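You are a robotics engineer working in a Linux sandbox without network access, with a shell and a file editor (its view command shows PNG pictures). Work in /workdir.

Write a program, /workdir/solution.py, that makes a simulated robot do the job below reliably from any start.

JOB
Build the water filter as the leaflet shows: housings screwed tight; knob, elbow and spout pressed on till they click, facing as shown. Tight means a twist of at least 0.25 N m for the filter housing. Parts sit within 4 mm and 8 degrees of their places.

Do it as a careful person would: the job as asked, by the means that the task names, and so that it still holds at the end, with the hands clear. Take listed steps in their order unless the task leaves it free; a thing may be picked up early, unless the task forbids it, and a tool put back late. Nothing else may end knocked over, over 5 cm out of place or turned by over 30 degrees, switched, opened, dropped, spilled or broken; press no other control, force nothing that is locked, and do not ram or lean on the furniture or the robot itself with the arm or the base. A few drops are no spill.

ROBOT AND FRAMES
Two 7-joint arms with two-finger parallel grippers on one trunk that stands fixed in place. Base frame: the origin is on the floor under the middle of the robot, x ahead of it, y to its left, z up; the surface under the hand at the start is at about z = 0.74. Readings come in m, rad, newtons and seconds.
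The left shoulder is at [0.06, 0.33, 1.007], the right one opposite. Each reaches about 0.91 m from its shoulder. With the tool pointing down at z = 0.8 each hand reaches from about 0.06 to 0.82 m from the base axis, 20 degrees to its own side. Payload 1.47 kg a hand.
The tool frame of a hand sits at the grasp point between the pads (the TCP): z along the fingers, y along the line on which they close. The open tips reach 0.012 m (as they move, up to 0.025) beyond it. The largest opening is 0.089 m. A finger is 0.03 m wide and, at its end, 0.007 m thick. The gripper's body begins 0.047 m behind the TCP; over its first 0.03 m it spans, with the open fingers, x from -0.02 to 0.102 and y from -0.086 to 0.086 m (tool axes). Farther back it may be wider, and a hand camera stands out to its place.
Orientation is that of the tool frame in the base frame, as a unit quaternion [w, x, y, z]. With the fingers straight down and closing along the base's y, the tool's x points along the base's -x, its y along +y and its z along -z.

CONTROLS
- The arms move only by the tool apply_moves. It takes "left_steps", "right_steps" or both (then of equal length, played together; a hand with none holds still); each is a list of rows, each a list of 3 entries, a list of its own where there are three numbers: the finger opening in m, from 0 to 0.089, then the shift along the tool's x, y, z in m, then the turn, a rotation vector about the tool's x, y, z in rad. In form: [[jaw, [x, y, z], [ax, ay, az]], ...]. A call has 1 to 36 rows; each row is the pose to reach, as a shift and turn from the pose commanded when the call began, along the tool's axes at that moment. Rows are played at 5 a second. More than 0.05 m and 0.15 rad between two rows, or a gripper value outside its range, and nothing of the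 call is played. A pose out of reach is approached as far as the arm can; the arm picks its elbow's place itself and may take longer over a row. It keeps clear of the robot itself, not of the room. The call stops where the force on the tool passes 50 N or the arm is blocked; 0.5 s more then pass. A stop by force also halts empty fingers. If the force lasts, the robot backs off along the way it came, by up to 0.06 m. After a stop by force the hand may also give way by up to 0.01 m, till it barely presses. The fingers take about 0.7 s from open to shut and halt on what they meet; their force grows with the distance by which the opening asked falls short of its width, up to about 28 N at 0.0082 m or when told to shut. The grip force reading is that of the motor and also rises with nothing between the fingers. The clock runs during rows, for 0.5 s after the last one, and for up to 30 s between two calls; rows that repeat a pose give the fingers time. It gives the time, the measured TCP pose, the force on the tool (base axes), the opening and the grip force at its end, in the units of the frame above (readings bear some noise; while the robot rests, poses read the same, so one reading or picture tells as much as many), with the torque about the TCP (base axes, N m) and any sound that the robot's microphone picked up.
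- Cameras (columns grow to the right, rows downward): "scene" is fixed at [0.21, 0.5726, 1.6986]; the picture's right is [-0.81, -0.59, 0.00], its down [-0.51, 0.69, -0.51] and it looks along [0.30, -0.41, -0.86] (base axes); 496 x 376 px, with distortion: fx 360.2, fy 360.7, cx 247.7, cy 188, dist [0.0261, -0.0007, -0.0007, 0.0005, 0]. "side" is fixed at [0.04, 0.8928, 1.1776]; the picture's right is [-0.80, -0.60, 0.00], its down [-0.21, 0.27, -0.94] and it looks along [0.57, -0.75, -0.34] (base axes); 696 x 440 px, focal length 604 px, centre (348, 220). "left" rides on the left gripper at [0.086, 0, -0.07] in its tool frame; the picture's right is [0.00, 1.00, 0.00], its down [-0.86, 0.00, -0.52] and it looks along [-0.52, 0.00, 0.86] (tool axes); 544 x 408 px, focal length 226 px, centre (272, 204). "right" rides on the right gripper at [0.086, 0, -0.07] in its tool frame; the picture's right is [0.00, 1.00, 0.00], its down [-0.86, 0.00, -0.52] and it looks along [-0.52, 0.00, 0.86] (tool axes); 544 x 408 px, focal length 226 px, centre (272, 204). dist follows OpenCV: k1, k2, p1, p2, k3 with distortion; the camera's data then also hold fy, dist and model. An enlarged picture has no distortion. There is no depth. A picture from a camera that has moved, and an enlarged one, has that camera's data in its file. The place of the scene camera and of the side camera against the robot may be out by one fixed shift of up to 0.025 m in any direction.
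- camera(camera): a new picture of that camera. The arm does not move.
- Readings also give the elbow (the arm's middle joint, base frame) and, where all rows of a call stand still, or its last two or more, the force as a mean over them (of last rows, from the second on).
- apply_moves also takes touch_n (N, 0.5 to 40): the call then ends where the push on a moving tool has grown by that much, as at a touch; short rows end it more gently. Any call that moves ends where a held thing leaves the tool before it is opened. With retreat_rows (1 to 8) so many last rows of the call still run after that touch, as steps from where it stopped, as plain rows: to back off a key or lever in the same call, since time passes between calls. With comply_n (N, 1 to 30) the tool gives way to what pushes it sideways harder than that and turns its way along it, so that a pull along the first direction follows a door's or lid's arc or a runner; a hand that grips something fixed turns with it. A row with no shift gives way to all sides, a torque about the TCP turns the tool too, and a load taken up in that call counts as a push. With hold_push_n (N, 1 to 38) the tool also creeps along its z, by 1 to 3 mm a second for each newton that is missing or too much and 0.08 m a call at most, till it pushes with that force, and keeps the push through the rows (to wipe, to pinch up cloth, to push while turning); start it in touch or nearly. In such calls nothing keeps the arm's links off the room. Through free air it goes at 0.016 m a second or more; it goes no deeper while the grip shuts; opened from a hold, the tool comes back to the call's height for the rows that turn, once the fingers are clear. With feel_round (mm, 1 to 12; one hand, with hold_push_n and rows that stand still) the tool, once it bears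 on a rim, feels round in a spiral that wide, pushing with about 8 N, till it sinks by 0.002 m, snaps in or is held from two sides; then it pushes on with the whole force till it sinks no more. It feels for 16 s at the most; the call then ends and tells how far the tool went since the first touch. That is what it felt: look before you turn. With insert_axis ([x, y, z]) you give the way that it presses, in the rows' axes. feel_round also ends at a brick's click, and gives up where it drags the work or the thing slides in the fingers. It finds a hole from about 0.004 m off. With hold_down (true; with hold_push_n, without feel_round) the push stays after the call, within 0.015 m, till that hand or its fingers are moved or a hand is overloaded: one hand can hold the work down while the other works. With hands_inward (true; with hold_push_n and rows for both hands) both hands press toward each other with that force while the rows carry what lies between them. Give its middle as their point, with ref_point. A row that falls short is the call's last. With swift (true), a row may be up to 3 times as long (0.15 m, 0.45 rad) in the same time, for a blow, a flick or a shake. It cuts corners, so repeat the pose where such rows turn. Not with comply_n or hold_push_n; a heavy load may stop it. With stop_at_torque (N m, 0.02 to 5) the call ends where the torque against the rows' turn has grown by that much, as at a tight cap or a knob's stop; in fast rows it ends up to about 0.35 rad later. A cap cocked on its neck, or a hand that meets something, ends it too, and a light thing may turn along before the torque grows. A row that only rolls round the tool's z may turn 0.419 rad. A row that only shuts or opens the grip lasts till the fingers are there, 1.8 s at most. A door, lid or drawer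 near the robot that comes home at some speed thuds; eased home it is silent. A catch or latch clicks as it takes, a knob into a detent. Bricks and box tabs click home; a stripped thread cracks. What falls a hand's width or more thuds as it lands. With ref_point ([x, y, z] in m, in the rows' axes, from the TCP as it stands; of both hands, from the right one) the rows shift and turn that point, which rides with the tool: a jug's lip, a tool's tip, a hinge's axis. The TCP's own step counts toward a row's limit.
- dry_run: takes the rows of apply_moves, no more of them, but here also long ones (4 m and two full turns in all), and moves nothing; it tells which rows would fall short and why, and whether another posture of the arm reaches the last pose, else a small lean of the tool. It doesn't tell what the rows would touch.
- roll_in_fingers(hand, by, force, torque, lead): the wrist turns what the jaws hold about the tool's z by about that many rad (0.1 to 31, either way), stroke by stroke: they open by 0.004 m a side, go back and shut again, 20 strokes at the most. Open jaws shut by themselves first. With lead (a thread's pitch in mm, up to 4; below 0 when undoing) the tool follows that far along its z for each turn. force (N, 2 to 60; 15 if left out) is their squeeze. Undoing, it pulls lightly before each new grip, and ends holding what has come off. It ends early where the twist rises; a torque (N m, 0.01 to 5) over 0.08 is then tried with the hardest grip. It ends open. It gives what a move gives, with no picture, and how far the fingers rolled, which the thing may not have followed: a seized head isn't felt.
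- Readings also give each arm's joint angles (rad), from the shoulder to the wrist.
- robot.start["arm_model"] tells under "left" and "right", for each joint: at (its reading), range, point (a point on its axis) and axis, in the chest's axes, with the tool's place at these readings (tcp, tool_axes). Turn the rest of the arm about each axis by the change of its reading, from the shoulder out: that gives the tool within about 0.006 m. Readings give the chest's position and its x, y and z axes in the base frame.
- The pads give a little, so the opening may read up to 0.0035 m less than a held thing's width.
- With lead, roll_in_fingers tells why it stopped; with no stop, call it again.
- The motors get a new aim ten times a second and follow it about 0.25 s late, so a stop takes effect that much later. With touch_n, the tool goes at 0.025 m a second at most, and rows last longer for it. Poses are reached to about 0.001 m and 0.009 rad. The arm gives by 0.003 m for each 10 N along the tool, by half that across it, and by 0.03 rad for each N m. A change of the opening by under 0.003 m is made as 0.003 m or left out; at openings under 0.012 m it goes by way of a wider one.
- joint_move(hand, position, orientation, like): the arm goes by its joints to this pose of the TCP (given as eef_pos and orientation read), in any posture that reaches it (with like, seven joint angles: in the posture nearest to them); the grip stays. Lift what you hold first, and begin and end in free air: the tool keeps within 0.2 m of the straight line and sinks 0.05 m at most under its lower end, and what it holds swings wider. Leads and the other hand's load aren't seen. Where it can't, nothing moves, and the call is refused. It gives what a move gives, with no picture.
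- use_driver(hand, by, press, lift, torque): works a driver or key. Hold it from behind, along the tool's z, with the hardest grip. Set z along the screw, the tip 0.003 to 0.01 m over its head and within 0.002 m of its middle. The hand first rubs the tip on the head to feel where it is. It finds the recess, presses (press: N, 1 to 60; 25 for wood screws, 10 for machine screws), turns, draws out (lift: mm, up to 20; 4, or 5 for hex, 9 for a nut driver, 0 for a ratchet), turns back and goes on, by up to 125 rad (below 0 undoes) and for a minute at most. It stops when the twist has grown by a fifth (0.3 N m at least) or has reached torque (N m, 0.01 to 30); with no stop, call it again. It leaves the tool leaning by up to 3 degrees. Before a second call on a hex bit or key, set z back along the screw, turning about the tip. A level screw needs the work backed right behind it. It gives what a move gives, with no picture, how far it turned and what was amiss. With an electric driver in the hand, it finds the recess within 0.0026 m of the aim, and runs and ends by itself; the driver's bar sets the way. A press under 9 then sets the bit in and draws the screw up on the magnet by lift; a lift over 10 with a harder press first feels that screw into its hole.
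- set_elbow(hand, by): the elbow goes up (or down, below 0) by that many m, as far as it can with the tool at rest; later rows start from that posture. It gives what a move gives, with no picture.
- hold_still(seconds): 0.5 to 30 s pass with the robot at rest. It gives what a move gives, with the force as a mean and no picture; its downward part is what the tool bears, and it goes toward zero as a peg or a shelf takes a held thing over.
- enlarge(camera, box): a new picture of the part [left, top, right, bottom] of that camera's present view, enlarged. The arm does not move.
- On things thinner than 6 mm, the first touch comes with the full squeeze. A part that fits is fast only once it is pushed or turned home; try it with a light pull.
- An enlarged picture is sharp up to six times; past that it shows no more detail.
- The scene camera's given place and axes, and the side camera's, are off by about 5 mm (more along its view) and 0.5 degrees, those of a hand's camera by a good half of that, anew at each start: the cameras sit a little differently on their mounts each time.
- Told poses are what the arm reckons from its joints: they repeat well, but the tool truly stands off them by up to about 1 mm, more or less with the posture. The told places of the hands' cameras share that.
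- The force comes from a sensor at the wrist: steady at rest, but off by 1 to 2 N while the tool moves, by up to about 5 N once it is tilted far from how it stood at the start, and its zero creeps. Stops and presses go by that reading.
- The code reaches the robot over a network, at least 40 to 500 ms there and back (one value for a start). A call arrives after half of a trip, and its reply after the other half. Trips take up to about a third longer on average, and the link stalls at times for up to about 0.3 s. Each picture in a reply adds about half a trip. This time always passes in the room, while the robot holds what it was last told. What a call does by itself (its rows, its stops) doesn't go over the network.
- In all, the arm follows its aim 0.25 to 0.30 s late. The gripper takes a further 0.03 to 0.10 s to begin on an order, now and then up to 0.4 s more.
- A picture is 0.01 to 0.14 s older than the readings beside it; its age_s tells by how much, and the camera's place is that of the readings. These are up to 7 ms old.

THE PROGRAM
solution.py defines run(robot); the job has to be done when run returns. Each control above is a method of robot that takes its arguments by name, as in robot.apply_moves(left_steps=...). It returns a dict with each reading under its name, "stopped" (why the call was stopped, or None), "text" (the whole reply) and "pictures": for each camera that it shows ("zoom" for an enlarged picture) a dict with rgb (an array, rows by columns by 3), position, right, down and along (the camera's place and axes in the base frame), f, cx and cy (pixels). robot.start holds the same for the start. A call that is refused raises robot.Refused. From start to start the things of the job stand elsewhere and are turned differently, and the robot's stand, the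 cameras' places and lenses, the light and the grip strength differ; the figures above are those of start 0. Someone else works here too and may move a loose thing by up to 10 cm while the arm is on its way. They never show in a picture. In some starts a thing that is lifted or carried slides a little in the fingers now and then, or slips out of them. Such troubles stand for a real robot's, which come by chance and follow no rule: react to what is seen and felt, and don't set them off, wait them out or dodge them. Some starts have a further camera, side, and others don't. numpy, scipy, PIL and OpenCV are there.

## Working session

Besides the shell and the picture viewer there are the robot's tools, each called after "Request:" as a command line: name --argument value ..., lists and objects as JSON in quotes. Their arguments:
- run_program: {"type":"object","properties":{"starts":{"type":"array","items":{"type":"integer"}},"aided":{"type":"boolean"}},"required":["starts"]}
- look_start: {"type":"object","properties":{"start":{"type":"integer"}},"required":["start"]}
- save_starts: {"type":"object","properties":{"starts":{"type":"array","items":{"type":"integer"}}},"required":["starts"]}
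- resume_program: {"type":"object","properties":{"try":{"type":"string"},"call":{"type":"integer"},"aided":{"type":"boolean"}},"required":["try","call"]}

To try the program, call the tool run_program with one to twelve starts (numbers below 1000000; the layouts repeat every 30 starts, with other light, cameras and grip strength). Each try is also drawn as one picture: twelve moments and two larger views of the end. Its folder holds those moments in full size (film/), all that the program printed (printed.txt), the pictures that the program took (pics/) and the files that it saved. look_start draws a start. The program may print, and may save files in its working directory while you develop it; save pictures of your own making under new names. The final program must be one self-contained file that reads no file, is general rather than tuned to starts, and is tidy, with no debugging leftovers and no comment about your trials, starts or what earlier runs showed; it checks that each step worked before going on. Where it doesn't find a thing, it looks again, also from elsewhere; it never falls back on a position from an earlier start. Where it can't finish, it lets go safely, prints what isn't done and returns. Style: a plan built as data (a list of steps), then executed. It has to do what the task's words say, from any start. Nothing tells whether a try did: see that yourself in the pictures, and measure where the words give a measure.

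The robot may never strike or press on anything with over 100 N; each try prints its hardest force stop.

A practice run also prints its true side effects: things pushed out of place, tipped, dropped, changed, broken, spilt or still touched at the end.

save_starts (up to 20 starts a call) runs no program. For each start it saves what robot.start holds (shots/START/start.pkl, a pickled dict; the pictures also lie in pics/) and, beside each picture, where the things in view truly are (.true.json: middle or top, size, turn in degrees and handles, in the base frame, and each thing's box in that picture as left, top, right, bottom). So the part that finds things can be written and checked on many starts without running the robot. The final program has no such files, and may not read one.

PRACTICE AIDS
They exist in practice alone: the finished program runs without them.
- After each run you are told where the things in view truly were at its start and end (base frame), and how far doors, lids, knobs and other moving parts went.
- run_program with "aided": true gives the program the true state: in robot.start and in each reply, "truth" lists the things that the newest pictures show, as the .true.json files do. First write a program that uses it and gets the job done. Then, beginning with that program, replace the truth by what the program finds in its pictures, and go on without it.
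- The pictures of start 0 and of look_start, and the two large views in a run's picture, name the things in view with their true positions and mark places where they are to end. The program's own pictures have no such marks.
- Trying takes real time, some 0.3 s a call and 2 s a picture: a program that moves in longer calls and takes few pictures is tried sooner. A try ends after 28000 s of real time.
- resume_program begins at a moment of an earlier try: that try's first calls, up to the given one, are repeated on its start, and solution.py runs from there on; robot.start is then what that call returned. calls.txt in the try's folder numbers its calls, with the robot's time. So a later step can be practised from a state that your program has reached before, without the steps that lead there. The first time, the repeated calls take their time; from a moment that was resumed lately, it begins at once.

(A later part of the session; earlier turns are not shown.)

```bash
cd /workdir; cat src/70_*
```

```text
# ---------------------------------------------------------------- looking, taking and putting

SURVEY = [(0.50, 0.03, -0.08), (0.62, 0.16, 0.05), (0.52, 0.32, -0.1), (0.68, 0.47, 0.02), (0.52, 0.52, -0.03)]
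SECOND_SURVEY = [(0.40, 0.10, 0.03), (0.74, 0.18, -0.05), (0.42, 0.42, 0.06), (0.76, 0.40, -0.12)]
NEAR_SURVEY = [(-0.04, 0.04, -0.08), (0.03, 0.0, 0.06), (0.0, -0.05, -0.02)]
HOVER, SPOUT_WEIGHT = 0.025, 0.75


def hover_over(thing, T):
    return drawn_back(T, np.clip(thing.cloud[:, 2].max() + 0.045 - T[2, 3], 0.07, 0.1))


class Worker:
    """The two hands and what they know of the table."""

    def __init__(self, robot):
        self.scene, self.lost = Scene(), []
        self.hands = [Hand(robot, "left"), Hand(robot, "right")]

    # -- getting about

    def make_way(self, hand):
        """Park the other hand, and this one too if its arm has twisted."""
        for other in self.hands:
            if other is not hand or (hand.twisted(0.8) and not hand.held):
                self.park(other)

    def travel(self, hand, goal, jaw=None):
        """Go to a pose through free air."""
        self.make_way(hand)
        self.fly(hand, goal, jaw)

    def fly(self, hand, goal, jaw=None):
        poses = Room(self.scene, [hand.held]).path(hand, goal, max(jaw or 0, hand.opening))
        hand.jaw = jaw or hand.jaw
        stopped = hand.play(poses)
        self.check_hold(hand)
        if stopped:
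            raise Trouble(f"the {hand.side} hand was stopped on its way")

    def park(self, hand):
        if distance(hand.pose, hand.home) > 0.01:
            self.fly(hand, hand.home)
        if hand.twisted(0.3) or distance(hand.pose, hand.home) > 0.01:
            hand.raise_elbow()

    def miss(self, thing, why):
        """Note that a thing has to be looked for, and give up this try."""
        thing.built_in = False
        self.lost.append(thing)
        raise Trouble(f"the {thing.kind.name} {why}")

    def check_hold(self, hand):
        if hand.held and hand.opening < 2.5 * MM:
            thing, hand.held = hand.held, None
            hand.set_jaw(0.02)
            self.miss(thing, "slipped out of the fingers")

    # -- looking

    def overview(self, hand, places, height=0.41):
        views = []
        for x, y, ahead in places:
            self.travel(hand, hand.viewpoint(np.array([x, y * hand.sign, TABLE]), height, 90 * DEG, ahead * X), WIDEST)
            views.append(hand.wide_view())
        return views

    def calibrate(self, hand, base):
        """Find how the hand's camera sits; gives the base's pose as this hand sees it."""
        middle, views = carry(base.pose, (-0.03, -0.02, DECK * MM)), []
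        for turned, aside in ((50, -0.06 * X), (150, 0.05 * hand.sign * Y), (250, -0.06 * X + 0.1 * hand.sign * Y)):
            self.travel(hand, hand.viewpoint(middle, 0.26, turned * DEG, aside), 0.056)
            hand.play([hand.aim])
            views.append(hand.picture((108, 24, 436, 270)))
        self.travel(hand, hand.viewpoint(np.array([0.5, 0.35 * hand.sign, TABLE]), 0.3, 180 * DEG), 0.056)
        seen, support = calibrate(hand, base.pose, views, hand.picture((172, 215, 372, 365)))
        if support < CLEAR:
            raise Trouble(f"the {hand.side} camera does not show the base clearly")
        return frame((*seen[:2, 3], TABLE), Z, seen[:3, 0])

    def survey(self):
        """Find everything on the table, and how the cameras sit on the hands."""
        self.scene, views = Scene(), []
        for hand in self.hands:
            views += self.overview(hand, SURVEY)
            hand.wood = wood_tone(views[-len(SURVEY):])
        base = Thing(BASE, np.eye(4))
        if self.scene.search([base], views, rests=[shift(z=TABLE)], yaws=FACING):
            raise Trouble("the base was not found")
        left, right = self.hands
        base.pose = self.calibrate(right, base)
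        left.correct_by(pose((base.pose - self.calibrate(left, base))[:3, 3]))
        for hand in self.hands:
            if self.scene.take_stock(views):
                views += self.overview(hand, SECOND_SURVEY, 0.33)
        self.scene.take_stock(views)
        self.scene.note_clutter(views)

    def look_down_on(self, hand, thing, aside=(0, 0, 0)):
        top, room = np.array([*thing.middle[:2], thing.cloud[:, 2].max()]), Room(self.scene)
        for height, turned in product((0.19, 0.23, 0.28), (110, 180, 250)):
            T = hand.viewpoint(top, height, turned * DEG, aside)
            if min(room.hand_gaps(T, hand.opening).values()) > NEAR and hand.strain(T) < 4:
                break
        self.travel(hand, T)
        hand.play([hand.aim])
        return hand.view_of(thing.cloud, 0.02)

    def review(self, point, lost=()):
        """Look round a point, and farther till the lost things are found; notes whatever has moved."""
        x, y, _ = point
        hands = sorted(self.hands, key=lambda hand: -hand.sign * y)
        near = [(x + dx, abs(y) + dy, ahead) for dx, dy, ahead in NEAR_SURVEY]
        views = []
        for hand, places, height in [(hands[0], near, 0.33), *product(hands, [SURVEY], [0.41]),
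                                     *product(hands, [SECOND_SURVEY], [0.33])]:
            views += self.overview(hand, places, height)
            wanted = list(dict.fromkeys([*lost, *self.scene.doubtful(views)]))
            lost = [thing for thing in self.scene.search_closely(wanted, views) if thing in lost]
            if not lost:
                return
        self.scene.things = [thing for thing in self.scene.things if thing not in lost]
        raise Trouble(f"the {lost[0].kind.name} was not found")

    def sight(self, thing, views, span):
        """Correct a resting thing's pose from close pictures; gives whether it was seen."""
        screens = self.scene.screens([thing])
        spin = 0 if thing.kind.round and abs(thing.pose[2, 2]) > 0.99 else 8
        T, support = locate(thing.kind, thing.pose, views, (span, span, 0, 0, 0, spin), screens)
        leaning_in_bush = thing.kind is SPOUT and T[2, 2] > 0.99
        if leaning_in_bush:
            T, support = fit(SPOUT, T, views, (2, 2, 0, 2, 2, 4), (3, 2, 1.2, 0.7), screens, pose(T[:3, 3]))
        score = support * np.sqrt(colour_fit(thing.kind, T, views, screens))
        if score > SEEN:
            thing.pose = frame(T[:3, 3], Z, T[:3, 0]) if leaning_in_bush else T
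        return score > SEEN

    def sight_held(self, hand, view):
        """Correct the pose in which the hand holds its thing; gives whether it was seen.

        A slide along the fingers is hard to tell from the picture, so it needs a clearly better fit.
        """
        kind, T = hand.held.kind, view.tool @ hand.hold
        pads = view.tool @ shift(z=tip_reach(hand.opening) - 0.01)
        sway, spin = 3 if kind is RING else 1, 0.7 if kind.round else 3
        slid = locate(kind, T, [view], (10, 0, 10, 0, 10, 0), pivot=pads)[0]
        slid, slid_support = fit(kind, slid, [view], (3, sway, 3, 0.7, 3, spin), pivot=pads)
        T, support = fit(kind, T, [view], (3, sway, 0, 0.7, 3, spin), (3, 2, 1.2, 0.7), pivot=pads)
        if slid_support > support + 0.08:
            T, support = slid, slid_support
        if support > CLEAR:
            hand.hold, hand.held.pose = inverse(view.tool) @ T, T
        return support > CLEAR

    # -- taking and putting

    def rehearse(self, move):
        """Whether the arm can follow a move from where it stands; if not, the poses at fault are shunned."""
        hand, grip, goal = move.hand, move.thing.pose @ move.hold, move.target.pose @ move.hold
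        self.make_way(hand)
        stop = hand.first_miss([hover_over(move.thing, grip), grip, raised(grip, 0.07),
                                raised(goal, move.target.depth + HOVER), goal])
        if stop is not None:
            hand.shunned += [grip] if stop < 3 else [goal] if stop > 3 else [grip, goal]
        return stop is None

    def take(self, move):
        hand, thing = move.hand, move.thing
        thing.haunts = [thing.pose, raised(move.target.pose, -move.target.short)]
        views = [self.look_down_on(hand, thing)] if thing.kind is SPOUT else []
        self.travel(hand, hover_over(thing, thing.pose @ move.hold), move.grip.opening)
        hand.play([hand.aim])
        if not self.sight(thing, views + [hand.view_of(thing.cloud, 0.02)], 6):
            thing.mirages.append(thing.middle)
            self.miss(thing, "is not where it was")
        grip = thing.pose @ move.hold
        hand.go(hover_over(thing, grip))
        if hand.go(drawn_back(grip, 4 * MM), 0.02, touch_n=6):
            hand.shunned.append(grip)
            self.miss(thing, "was in the fingers' way")
        hand.go_exactly(grip, touch_n=6)
        if thing.kind is RING and thing.pose[2, 3] < self.scene.floor(thing.middle) + 2 * MM:
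            hand.go(raised(grip, -3 * MM), 0.001, touch_n=3)
        unladen = hand.force[2]
        hand.set_jaw(0)
        least = 3 * MM if thing.kind is RING else move.grip.width - 3.5 * MM
        if not least < hand.opening < move.grip.width + 3.5 * MM:
            hand.set_jaw(move.grip.opening)
            hand.shunned.append(grip)
            self.miss(thing, "did not come between the fingers")
        hand.hold = inverse(hand.pose) @ thing.pose
        hand.hold[1, 3] = inverse(move.hold)[1, 3]
        hand.held, hand.grip = thing, move.grip
        self.lift(hand, unladen)

    def lift(self, hand, unladen):
        """Lift what has been gripped; if it sticks, or its stand comes up too, put it back."""
        thing, grip = hand.held, hand.aim
        stuck = hand.go(raised(grip, 0.035), 0.005, rest=3 * (thing.kind is SPOUT), touch_n=10)
        self.check_hold(hand)
        if stuck or (thing.kind is SPOUT and unladen - hand.force[2] > 2 * SPOUT_WEIGHT):
            hand.go(grip, 0.003, touch_n=4 + 10 * bool(stuck))
            self.let_go(hand)
            self.miss(thing, "does not come free")

    def line_up(self, hand, target):
        """Hover over the target and look at it and at the held thing; gives the target's pose as seen."""
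        thing, mate = hand.held, target.mate
        self.travel(hand, raised(target.pose @ inverse(hand.hold), target.depth + HOVER))
        hand.play([hand.aim])
        self.check_hold(hand)
        view = hand.view_of(np.vstack([thing.cloud, carry(target.pose, thing.kind.cloud)]), 0.02)
        if not self.sight_held(hand, view):
            raise Trouble(f"the {thing.kind.name} has turned in the fingers")
        if mate is None or mate.kind is BASE:
            return target.pose
        T, support = locate(mate.kind, mate.pose, [view], (3, 3, 0, 0, 0, 0), self.scene.screens([mate]))
        if support < SEEN:
            self.miss(mate, "is not in its place")
        return pose(0.6 * (T - mate.pose)[:3, 3]) @ target.pose

    def lower(self, hand, T, depth):
        """Lower the held thing till it bears; if that is on a rim, feel for the way in."""
        hand.go_exactly(raised(T, depth + HOVER))
        hand.clicked = False
        touched = (hand.go(raised(T, depth + 5 * MM), 0.005, rest=3, touch_n=4)
                   or hand.go(raised(T, -10 * MM), 0.0015, touch_n=3))
        self.check_hold(hand)
        if touched and depth and hand.pose[2, 3] - T[2, 3] > min(depth / 2, 5 * MM):
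            hand.play([hand.aim] * 2, hold_push_n=8, feel_round=4, insert_axis=(-hand.aim[2, :3]).tolist())
            self.check_hold(hand)
        return touched and hand.pose[2, 3] - T[2, 3] < max(depth - 3 * MM, 4 * MM if depth else 12 * MM)

    def put(self, hand, target):
        """Bring the held thing to rest at the target, still in the fingers."""
        for _ in range(3):
            if self.lower(hand, self.line_up(hand, target) @ inverse(hand.hold), target.depth):
                return
            hand.go(raised(hand.aim, target.depth + HOVER), 0.012)
        raise Trouble(f"the {hand.held.kind.name} does not go in")

    def let_go(self, hand, lands=None):
        thing, hand.held = hand.held, None
        hand.set_jaw(hand.grip.loose)
        thing.pose = thing.pose if lands is None else lands
        hand.go(hover_over(thing, hand.aim), 0.015)

    def put_back(self, hand):
        """Set the held thing down where it was taken from; it is let go only once it bears on something."""
        thing = hand.held
        T = thing.haunts[0] @ inverse(hand.hold)
        depth = 14 * MM if not thing.kind.round and thing.haunts[0][2, 2] > 0.99 else 0
        if hand.twisted(1.2):
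            self.park(hand)
        self.travel(hand, raised(T, depth + HOVER))
        if not (self.lower(hand, T, depth) or hand.go(raised(hand.aim, -0.05), 0.003, touch_n=3)):
            raise Trouble(f"the {thing.kind.name} cannot be set down")
        self.let_go(hand)
        self.lost.append(thing)

    def free_hands(self):
        for hand in sorted(self.hands, key=lambda hand: hand.pose[2, 3]):
            if hand.aim[2, 3] < 0.85 or (hand.held and hand.aim[2, 3] < 0.9):
                hand.go(raised(hand.aim, min(0.9 - hand.aim[2, 3], 0.08)), 0.02)
            if hand.held:
                self.put_back(hand)

    def recover(self):
        """Get the hands free, and find what went astray in the last try."""
        self.free_hands()
        lost, self.lost = self.lost, []
        if lost:
            self.review(lost[0].middle, lost)
```

```bash
cd /workdir; cat src/80_* src/47_*
```

```text
# ---------------------------------------------------------------- making the parts fast

PRESS_LIMIT = 32
TIGHT, THREAD_LEAD = 0.35, 4


def lay_in(worker, hand, seat):
    worker.let_go(hand, seat)


def best_ring_pose(views, screens, seat):
    """Fit a ring that lies at the foot of its neck, or has caught on the rim with one side up."""
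    def tried(T, spread):
        T, support = fit(RING, T, views, spread, (3, 2, 1.2, 0.7), screens)
        return T, support * np.sqrt(colour_fit(RING, T, views, screens))

    caught = [seat @ turn(Z, yaw) @ shift(aside * MM, 0, height * MM) @ turn(Y, tilt * DEG) @ pose(-RING.centre)
              for yaw in EVERY_YAW for tilt, aside, height in ((14, 0, 10), (22, 2, 12.5))]
    return max([tried(seat, (1.5, 1.5, 0, 0, 0, 0))] + [tried(T, (1.5, 1.5, 1, 5, 5, 0)) for T in caught],
               key=lambda one: one[1])


def ring_on_neck(worker, hand, ring, seat):
    """See how a ring lies on its neck; unless it is plainly down, it is also looked at from the side."""
    views, screens = [hand.view_of(carry(seat, RING.cloud), 0.015)], worker.scene.screens([ring])
    ring.pose, score = best_ring_pose(views, screens, seat)
    if score < 0.7 or not ring.sits_at(seat):
        views.append(worker.look_down_on(hand, Thing(RING, seat), 0.1 * hand.sign * Y - 0.05 * X))
        ring.pose, score = best_ring_pose(views, screens, seat)
    if score < 0.55:
        worker.miss(ring, "is not on its neck")


def stroke_down(worker, ring, seat, clear):
    """Stroke a caught ring's high side outward and down, with the fingertips clear (m) of the neck's axis."""
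    outward, room = unit(-ring.pose[:3, 2] * (1, 1, 0)), Room(worker.scene, [ring])

    def tips_at(quarter, radius, height):
        place = seat[:3, 3] + (radius + (PAD_HALF, 7 * MM)[quarter % 2]) * outward + (height + tip_reach(0)) * Z
        return tool_pose(place, heading(outward) + quarter * np.pi / 2)

    hand, quarter = min(product(worker.hands, range(4)),
                        key=lambda way: way[0].strain(tips_at(way[1], clear, 0.02)) + 0.5 * (way[1] % 2)
                        + room.crowding(tips_at(way[1], clear, 0.02), 0) + 2 * distance(way[0].pose, seat))
    hand.set_jaw(0)
    worker.travel(hand, tips_at(quarter, 0.012, 0.045))
    hand.go_exactly(tips_at(quarter, 0.012, 0.028))
    hand.go(tips_at(quarter, clear, 0.016), 0.002, touch_n=5)
    hand.go(tips_at(quarter, clear, hand.aim[2, 3] - tip_reach(0) - seat[2, 3]), 0.0015, rest=2)
    hand.go(tips_at(quarter, clear, 0.005), 0.002, touch_n=8)
    hand.go(tips_at(quarter, clear, 0.07), 0.015)
    return hand


def settle_ring(worker, hand, ring, seat):
    for clear in (24.5, 25.5, 24, 26):
        ring_on_neck(worker, hand, ring, seat)
        if ring.sits_at(seat):
            return
        hand = stroke_down(worker, ring, seat, clear * MM)
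    raise Trouble("the sealing ring stays caught on the rim")


def press(hand, give):
    """Push straight down, harder and harder, till it clicks or the tool has sunk by give (m).

    The tool yields to sideways forces, which would cock the part.
    """
    top, before = hand.pose[2, 3], hand.force
    while not hand.clicked and hand.force[2] - before[2] < PRESS_LIMIT and top - hand.pose[2, 3] < give:
        way = (hand.force - before) * (0.2 * MM, 0.2 * MM, 0) - 1.2 * MM * Z
        if top - hand.aim[2, 3] > give + 0.015 or hand.go(pose(way) @ hand.aim):
            break
    hand.go(hand.pose, 0.005)


def press_with_fingertips(worker, hand, thing):
    top = carry(thing.pose, (0, 0, thing.kind.height + tip_reach(0)))
    room = Room(worker.scene)
    T = min((tool_pose(top, yaw * DEG) for yaw in YAWS),
            key=lambda T: hand.strain(T) + room.crowding(raised(T, 0.004), 0))
    hand.set_jaw(0)
    worker.travel(hand, raised(T, HOVER))
    hand.go_exactly(raised(T, 0.008))
    hand.go(raised(T, -0.006), 0.0015, touch_n=3)
    press(hand, 0.005)
    hand.go(hover_over(thing, T), 0.015)


def click_in(worker, hand, seat):
    """Press a part home in the grip; one that slides in the fingers first is pressed on its top."""
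    thing = hand.held
    press(hand, 0.012 if thing.kind is SPOUT else 0.006)
    worker.let_go(hand, seat)
    if not hand.clicked and thing.kind is not SPOUT:
        press_with_fingertips(worker, hand, thing)
    if not hand.clicked:
        worker.miss(thing, "did not click")
    thing.fast = True


def screw_on(worker, hand, seat):
    """Turn a housing down its thread till it is tight; one that binds early is turned back."""
    thing, hand.held = hand.held, None
    hand.set_jaw(hand.grip.loose)
    hand.go_exactly(frame((*thing.pose[:2, 3], hand.pose[2, 3]), -Z, hand.pose[:3, 0]))
    rolled, tight = 0.0, False
    for _ in range(5):
        if not tight:
            more, tight = hand.roll(11, TIGHT, THREAD_LEAD)
            rolled += more
    if tight and rolled > 10:
        thing.pose = seat
    elif tight:
        hand.roll(-rolled - 1, 2 * TIGHT, -THREAD_LEAD)
    hand.set_jaw(hand.grip.loose)
    hand.go(hover_over(thing, hand.aim), 0.015)
    if thing.pose is not seat:
        worker.miss(thing, "did not take its thread")
    for inside in worker.scene.things:
        inside.fast |= distance(inside.pose, raised(seat, 0.03)) < 0.04 and inside.built_in or inside is thing


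# ---------------------------------------------------------------- the plan

Step = namedtuple("Step", "words kind mate seat short depth fix")


def on_deck(at, height=0.0):
    return shift(at[0] * MM, at[1] * MM, (DECK + height) * MM)


STAGES = list(zip(("left", "middle", "right"), NECKS, CARTRIDGES.values()))

# seat: where the part ends, on its mate. short: how far above the seat (mm) it first comes
# to rest in the fingers. depth: how far (mm) it has gone into or over its mate by then.
PLAN = [
    *(Step(f"ring round the {side} neck", RING, BASE, on_deck(at), 18.5, 0, lay_in)
      for side, at, _ in STAGES),
    *(Step(f"{cartridge.name} into the {side} neck", cartridge, BASE, on_deck(at), 0, 17, lay_in)
      for side, at, cartridge in STAGES),
    *(Step(f"plug into the {cartridge.name}", PLUG, cartridge, shift(z=66 * MM), 0, 8, lay_in)
      for _, _, cartridge in STAGES),
    *(Step(f"housing screwed onto the {side} neck", HOUSING, BASE, on_deck(at, 4), 11, 69, screw_on)
      for side, at, _ in STAGES),
    Step("knob pressed onto the valve", KNOB, BASE, on_deck(VALVE, 4.5), 1.3, 11, click_in),
    Step("elbow pressed into the inlet", ELBOW, BASE, on_deck(INLET, 2), 1.3, 16, click_in),
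    Step("cup into its seat", CUP, BASE, on_deck(CUP_SEAT), 0, 5, lay_in),
    Step("grate onto the cup", GRATE, CUP, shift(z=15 * MM), 0, 5, lay_in),
    Step("spout pressed into the outlet", SPOUT, BASE, on_deck(OUTLET, 14), 1.3, 14, click_in),
]
TRIES, PLANS = 7, 8


def fetch(worker, step, loose, target):
    """Bring one of the loose parts to the target; gives the last move, with the part still held."""
    for plans_left in reversed(range(PLANS)):
        route = min((find_route(worker.hands, thing, target, worker.scene) for thing in loose), key=route_cost)
        for move in route:
            if plans_left and not worker.rehearse(move):
                break
            worker.take(move)
            worker.put(move.hand, move.target)
            if move is route[-1]:
                return move
            worker.let_go(move.hand, move.target.pose)
        if not route:
            break
    raise Trouble(f"no hand can take the {step.kind.name} there")


def check_seat(worker, hand, thing, seat):
    """A click or a tight thread shows that a round part is home; the others are looked at."""
    if thing.kind is RING:
        settle_ring(worker, hand, thing, seat)
    elif not (thing.fast and thing.kind.round):
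        views = [hand.view_of(thing.cloud, 0.02)] + ([worker.look_down_on(hand, thing)] if thing.kind is SPOUT else [])
        if not (worker.sight(thing, views, 5) and thing.sits_at(seat)):
            worker.miss(thing, "does not sit in its place")


def build_in(worker, step):
    """Fetch a part, fit it and check that it sits in its place; gives the part."""
    worker.recover()
    scene = worker.scene
    mate = scene.every(step.mate)[0]
    seat = mate.pose @ step.seat
    if all(thing.built_in for thing in scene.every(step.kind)):
        worker.review(seat[:3, 3], [Thing(step.kind, seat)])
    loose = [thing for thing in scene.every(step.kind) if not thing.built_in]
    thing = min(loose, key=lambda thing: distance(thing.pose, seat))
    on_neck = step.kind is RING and np.linalg.norm(thing.middle - seat[:3, 3] - 0.008 * Z) < 0.009
    if thing.fast or on_neck or (step.fix is lay_in and thing.sits_at(seat)):
        hand = min(worker.hands, key=lambda hand: hand.stretch(tool_pose(thing.middle, 0)))
        worker.look_down_on(hand, thing)
    else:
        move = fetch(worker, step, loose, Target(raised(seat, step.short * MM), step.kind.round, mate,
                                                 step.short * MM, step.depth * MM, step.fix is screw_on))
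        hand, thing, seat = move.hand, move.thing, raised(move.target.pose, -step.short * MM)
        step.fix(worker, hand, seat)
    check_seat(worker, hand, thing, seat)
    thing.built_in = True
    return thing


def attempt(words, action, *arguments):
    """Do something that may fail; gives its result, or says why it failed and gives None."""
    try:
        return action(*arguments) or True
    except Exception as trouble:
        print(f"{words}: {trouble}")
        return None


def run(robot):
    worker, parts = Worker(robot), {}
    tries = dict.fromkeys((step.words for step in PLAN), TRIES)

    def undone():
        return [step for step in PLAN if not (parts.get(step.words) and parts[step.words].built_in)]

    if any(attempt("survey", worker.survey) for _ in range(3)):
        while undone() and tries[undone()[0].words]:
            step = undone()[0]
            tries[step.words] -= 1
            parts[step.words] = attempt(step.words, build_in, worker, step)
            if not undone():
                attempt("last look", worker.review, parts[step.words].middle)
    attempt("letting go", worker.free_hands)
    for hand in worker.hands:
        attempt("hands clear", worker.park, hand)
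    print(f"Not done from this step on: {undone()[0].words}." if undone() else "The water filter is built.")


# ---------------------------------------------------------------- what is where

EVERY_YAW = np.arange(0, 360, 15) * DEG
FACING = np.arange(-30, 31, 5) * DEG
SURE, CLEAR, SEEN = 0.4, 0.4, 0.3
LOOSE_KINDS = [*CARTRIDGES.values(), *[PLUG] * 3, *[HOUSING] * 3, KNOB, ELBOW, CUP, GRATE]
HOLDERS = {RING: 20 * MM, SPOUT: IN_STAND[2, 3]}


def overlap(a, b):
    """How deep the surface of one thing lies inside the other."""
    if np.linalg.norm(a.middle - b.middle) > a.kind.reach + b.kind.reach:
        return 0.0
    points = carry(a.pose, np.vstack([a.kind.cloud, a.kind.centre]))
    return -min(s.depth(carry(inverse(b.pose @ s.pose), points)).min() for s in b.kind.solids)


class Scene:
    """The things on the table, as last seen."""

    def __init__(self):
        self.things = []

    def every(self, *kinds):
        return [thing for thing in self.things if thing.kind in kinds]

    def screens(self, but=()):
        """The solids that can hide things; the clear housings do not count."""
        return [pair for thing in self.things if thing not in but for pair in thing.placed_solids()
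                if pair[1].colour != "glass"]

    def floor(self, point):
        """The height of the top on which a thing would rest at this point."""
        for thing in self.every(BASE, RACK, STAND):
            plate = thing.kind.solids[0]
            if (np.abs(carry(inverse(thing.pose @ plate.pose), point)[:2]) < plate.half[:2]).all():
                return thing.pose[2, 3] + 2 * plate.half[2]
        return TABLE

    def colours_in(self, views):
        return ColourMap(views, [pair for thing in self.every(LEAFLET) for pair in thing.placed_solids()])

    def candidates(self, kind, colours, views, count, but=(), rests=None, yaws=EVERY_YAW):
        """Examined poses for a kind, at the places that its colours suggest."""
        finds, others = [], [thing for thing in self.things if thing not in but]
        left = {False: count, True: 3}
        for poses in colours.places(kind, rests or [shift(z=TABLE) @ T for T in kind.rests], yaws):
            rise = 0 if rests or not poses else self.floor(carry(poses[0], kind.centre)) - TABLE
            poses = [shift(z=rise) @ T for T in poses if left[rise > 0]]
            poses = [T for T in poses if all(overlap(Thing(kind, T), other) < 8 * MM for other in others)]
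            if poses:
                finds.append(examine(kind, poses, views, self.screens(but)))
                left[rise > 0] -= 1
            if not left[False]:
                break
        return finds

    def claim(self, wanted, finds):
        """Give the best finds that do not overlap to the things wanted; gives those left without.

        The grate comes last, as its plain outline fits the cup too.
        """
        wanted, taken = list(wanted), []
        for find in sorted(finds, key=lambda find: (find.kind is GRATE, -find.score)):
            here = Thing(find.kind, find.pose)
            suitors = [thing for thing in wanted if thing.kind is find.kind]
            apart = all(max(overlap(here, t), overlap(t, here)) < 4 * MM and distance(t.pose, here.pose) > 0.012
                        for t in taken)
            if find.score > (SEEN if find.kind is BASE else SURE) and suitors and apart:
                thing = min(suitors, key=lambda thing: np.linalg.norm(thing.middle - here.middle))
                thing.built_in &= here.sits_at(thing.pose)
                thing.pose = find.pose
                wanted.remove(thing)
                taken.append(thing)
        self.things += [thing for thing in taken if thing not in self.things]
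        return wanted

    def search(self, wanted, views, **how):
        """Look for the things in the pictures; gives those that were not found."""
        if not wanted:
            return []
        colours = self.colours_in(views)
        kinds = [thing.kind for thing in wanted]
        finds = [find for kind in dict.fromkeys(kinds)
                 for find in self.candidates(kind, colours, views, kinds.count(kind) + 4, wanted, **how)]
        return self.claim(wanted, finds)

    def search_closely(self, wanted, views):
        """Look for things that went astray: also on the deck, at their haunts, and leaning on others."""
        colours = self.colours_in(views)
        screens, finds = self.screens(wanted), []
        others = [thing for thing in self.things if thing not in wanted]
        for kind in dict.fromkeys(thing.kind for thing in wanted):
            some = self.candidates(kind, colours, views, 5, wanted)
            lifted = self.candidates(kind, colours, views, 5, wanted, [raised(T, TABLE + DECK * MM) for T in kind.rests])
            some += [find for find in lifted if self.floor(carry(find.pose, kind.centre)) > TABLE + 2 * BOARD * MM]
            if kind in HOLDERS:
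                some += self.candidates(kind, colours, views, 3, wanted, [shift(z=TABLE + HOLDERS[kind])])
            some += [examine(kind, [T], views, screens) for thing in wanted if thing.kind is kind
                     for T in (thing.pose, *thing.haunts)]
            some += [examine_leaning(kind, find.pose, views, screens)
                     for find in sorted(some, key=lambda find: -find.score)[:4]]
            mirages = [point for thing in wanted if thing.kind is kind for point in thing.mirages]
            for find in some:
                here = Thing(kind, find.pose)
                if all(overlap(here, other) < 5 * MM for other in others):
                    doubts = sum(np.linalg.norm(point - here.middle) < 0.01 for point in mirages)
                    finds.append(find._replace(score=find.score * 0.85 ** doubts))
        return self.claim(wanted, finds)

    def doubtful(self, views):
        """The loose things that the pictures should show in their places, and do not."""
        result = []
        for thing in self.every(RING, SPOUT, *LOOSE_KINDS):
            screens = self.screens([thing])
            shown = [v for v in views if v.shows(thing.cloud, screens).mean() > 0.6]
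            if shown and not thing.fast:
                T, support = fit(thing.kind, thing.pose, shown, (2, 2, 0, 0, 0, 3), screens=screens)
                if support * np.sqrt(colour_fit(thing.kind, T, shown, screens)) < SEEN / (1 + thing.built_in):
                    result.append(thing)
        return result

    def take_stock(self, views):
        """Find whatever is still missing, the large things first; gives the names of those not found."""
        def lacking(kinds):
            return [Thing(kind, np.eye(4)) for kind in dict.fromkeys(kinds)
                    for _ in range(kinds.count(kind) - len(self.every(kind)))]

        missing = []
        for kinds, height in (([RING] * 3, HOLDERS[RING]), ([LEAFLET], 0), ([SPOUT], HOLDERS[SPOUT])):
            missing += self.search(lacking(kinds), views, rests=[shift(z=TABLE + height)], yaws=FACING)
        rings, spouts = sorted(self.every(RING), key=lambda ring: ring.middle[1]), self.every(SPOUT)
        if len(rings) == 3 and not self.every(RACK):
            across = np.cross(rings[2].middle - rings[0].middle, Z)
            self.things.append(Thing(RACK, frame((*rings[1].middle[:2], TABLE), Z, across)))
            for ring in rings:
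                ring.pose = frame(ring.pose[:3, 3], Z, across)
        if spouts and not self.every(STAND):
            self.things.append(Thing(STAND, locate(STAND, spouts[0].pose @ inverse(IN_STAND), views,
                                                   (2, 2, 0, 0, 0, 6))[0]))
        missing += self.search(lacking(LOOSE_KINDS), views)
        return [thing.kind.name for thing in missing]

    def note_clutter(self, views):
        """Box in whatever else stands on the table: places that no picture shows as wood or as a known thing."""
        colours = ColourMap(views, [pair for thing in self.things for pair in thing.placed_solids()])
        heights = np.zeros(colours.shape)
        for z in np.arange(0.006, 0.25, 0.012):
            solid = (colours.level("other", TABLE + z) > 0.8) & (heights > z - 0.02)
            heights[solid] = z + 0.006
        tall = cv2.morphologyEx((heights > 0.03).astype(np.uint8), cv2.MORPH_OPEN, np.ones((5, 5), np.uint8))
        count, labels = cv2.connectedComponents(tall)
        for label in range(1, count):
            cells = np.argwhere(labels == label)
            centre, size, angle = cv2.minAreaRect((colours.corner + CELL * cells).astype(np.float32) / MM)
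            box = Block((-size[0] / 2, size[0] / 2), (-size[1] / 2, size[1] / 2), (0, heights[labels == label].max() / MM))
            self.things.append(Thing(Kind("other thing", [box], sure=False), shift(*np.array(centre) * MM, TABLE) @ turn(Z, angle * DEG)))
```

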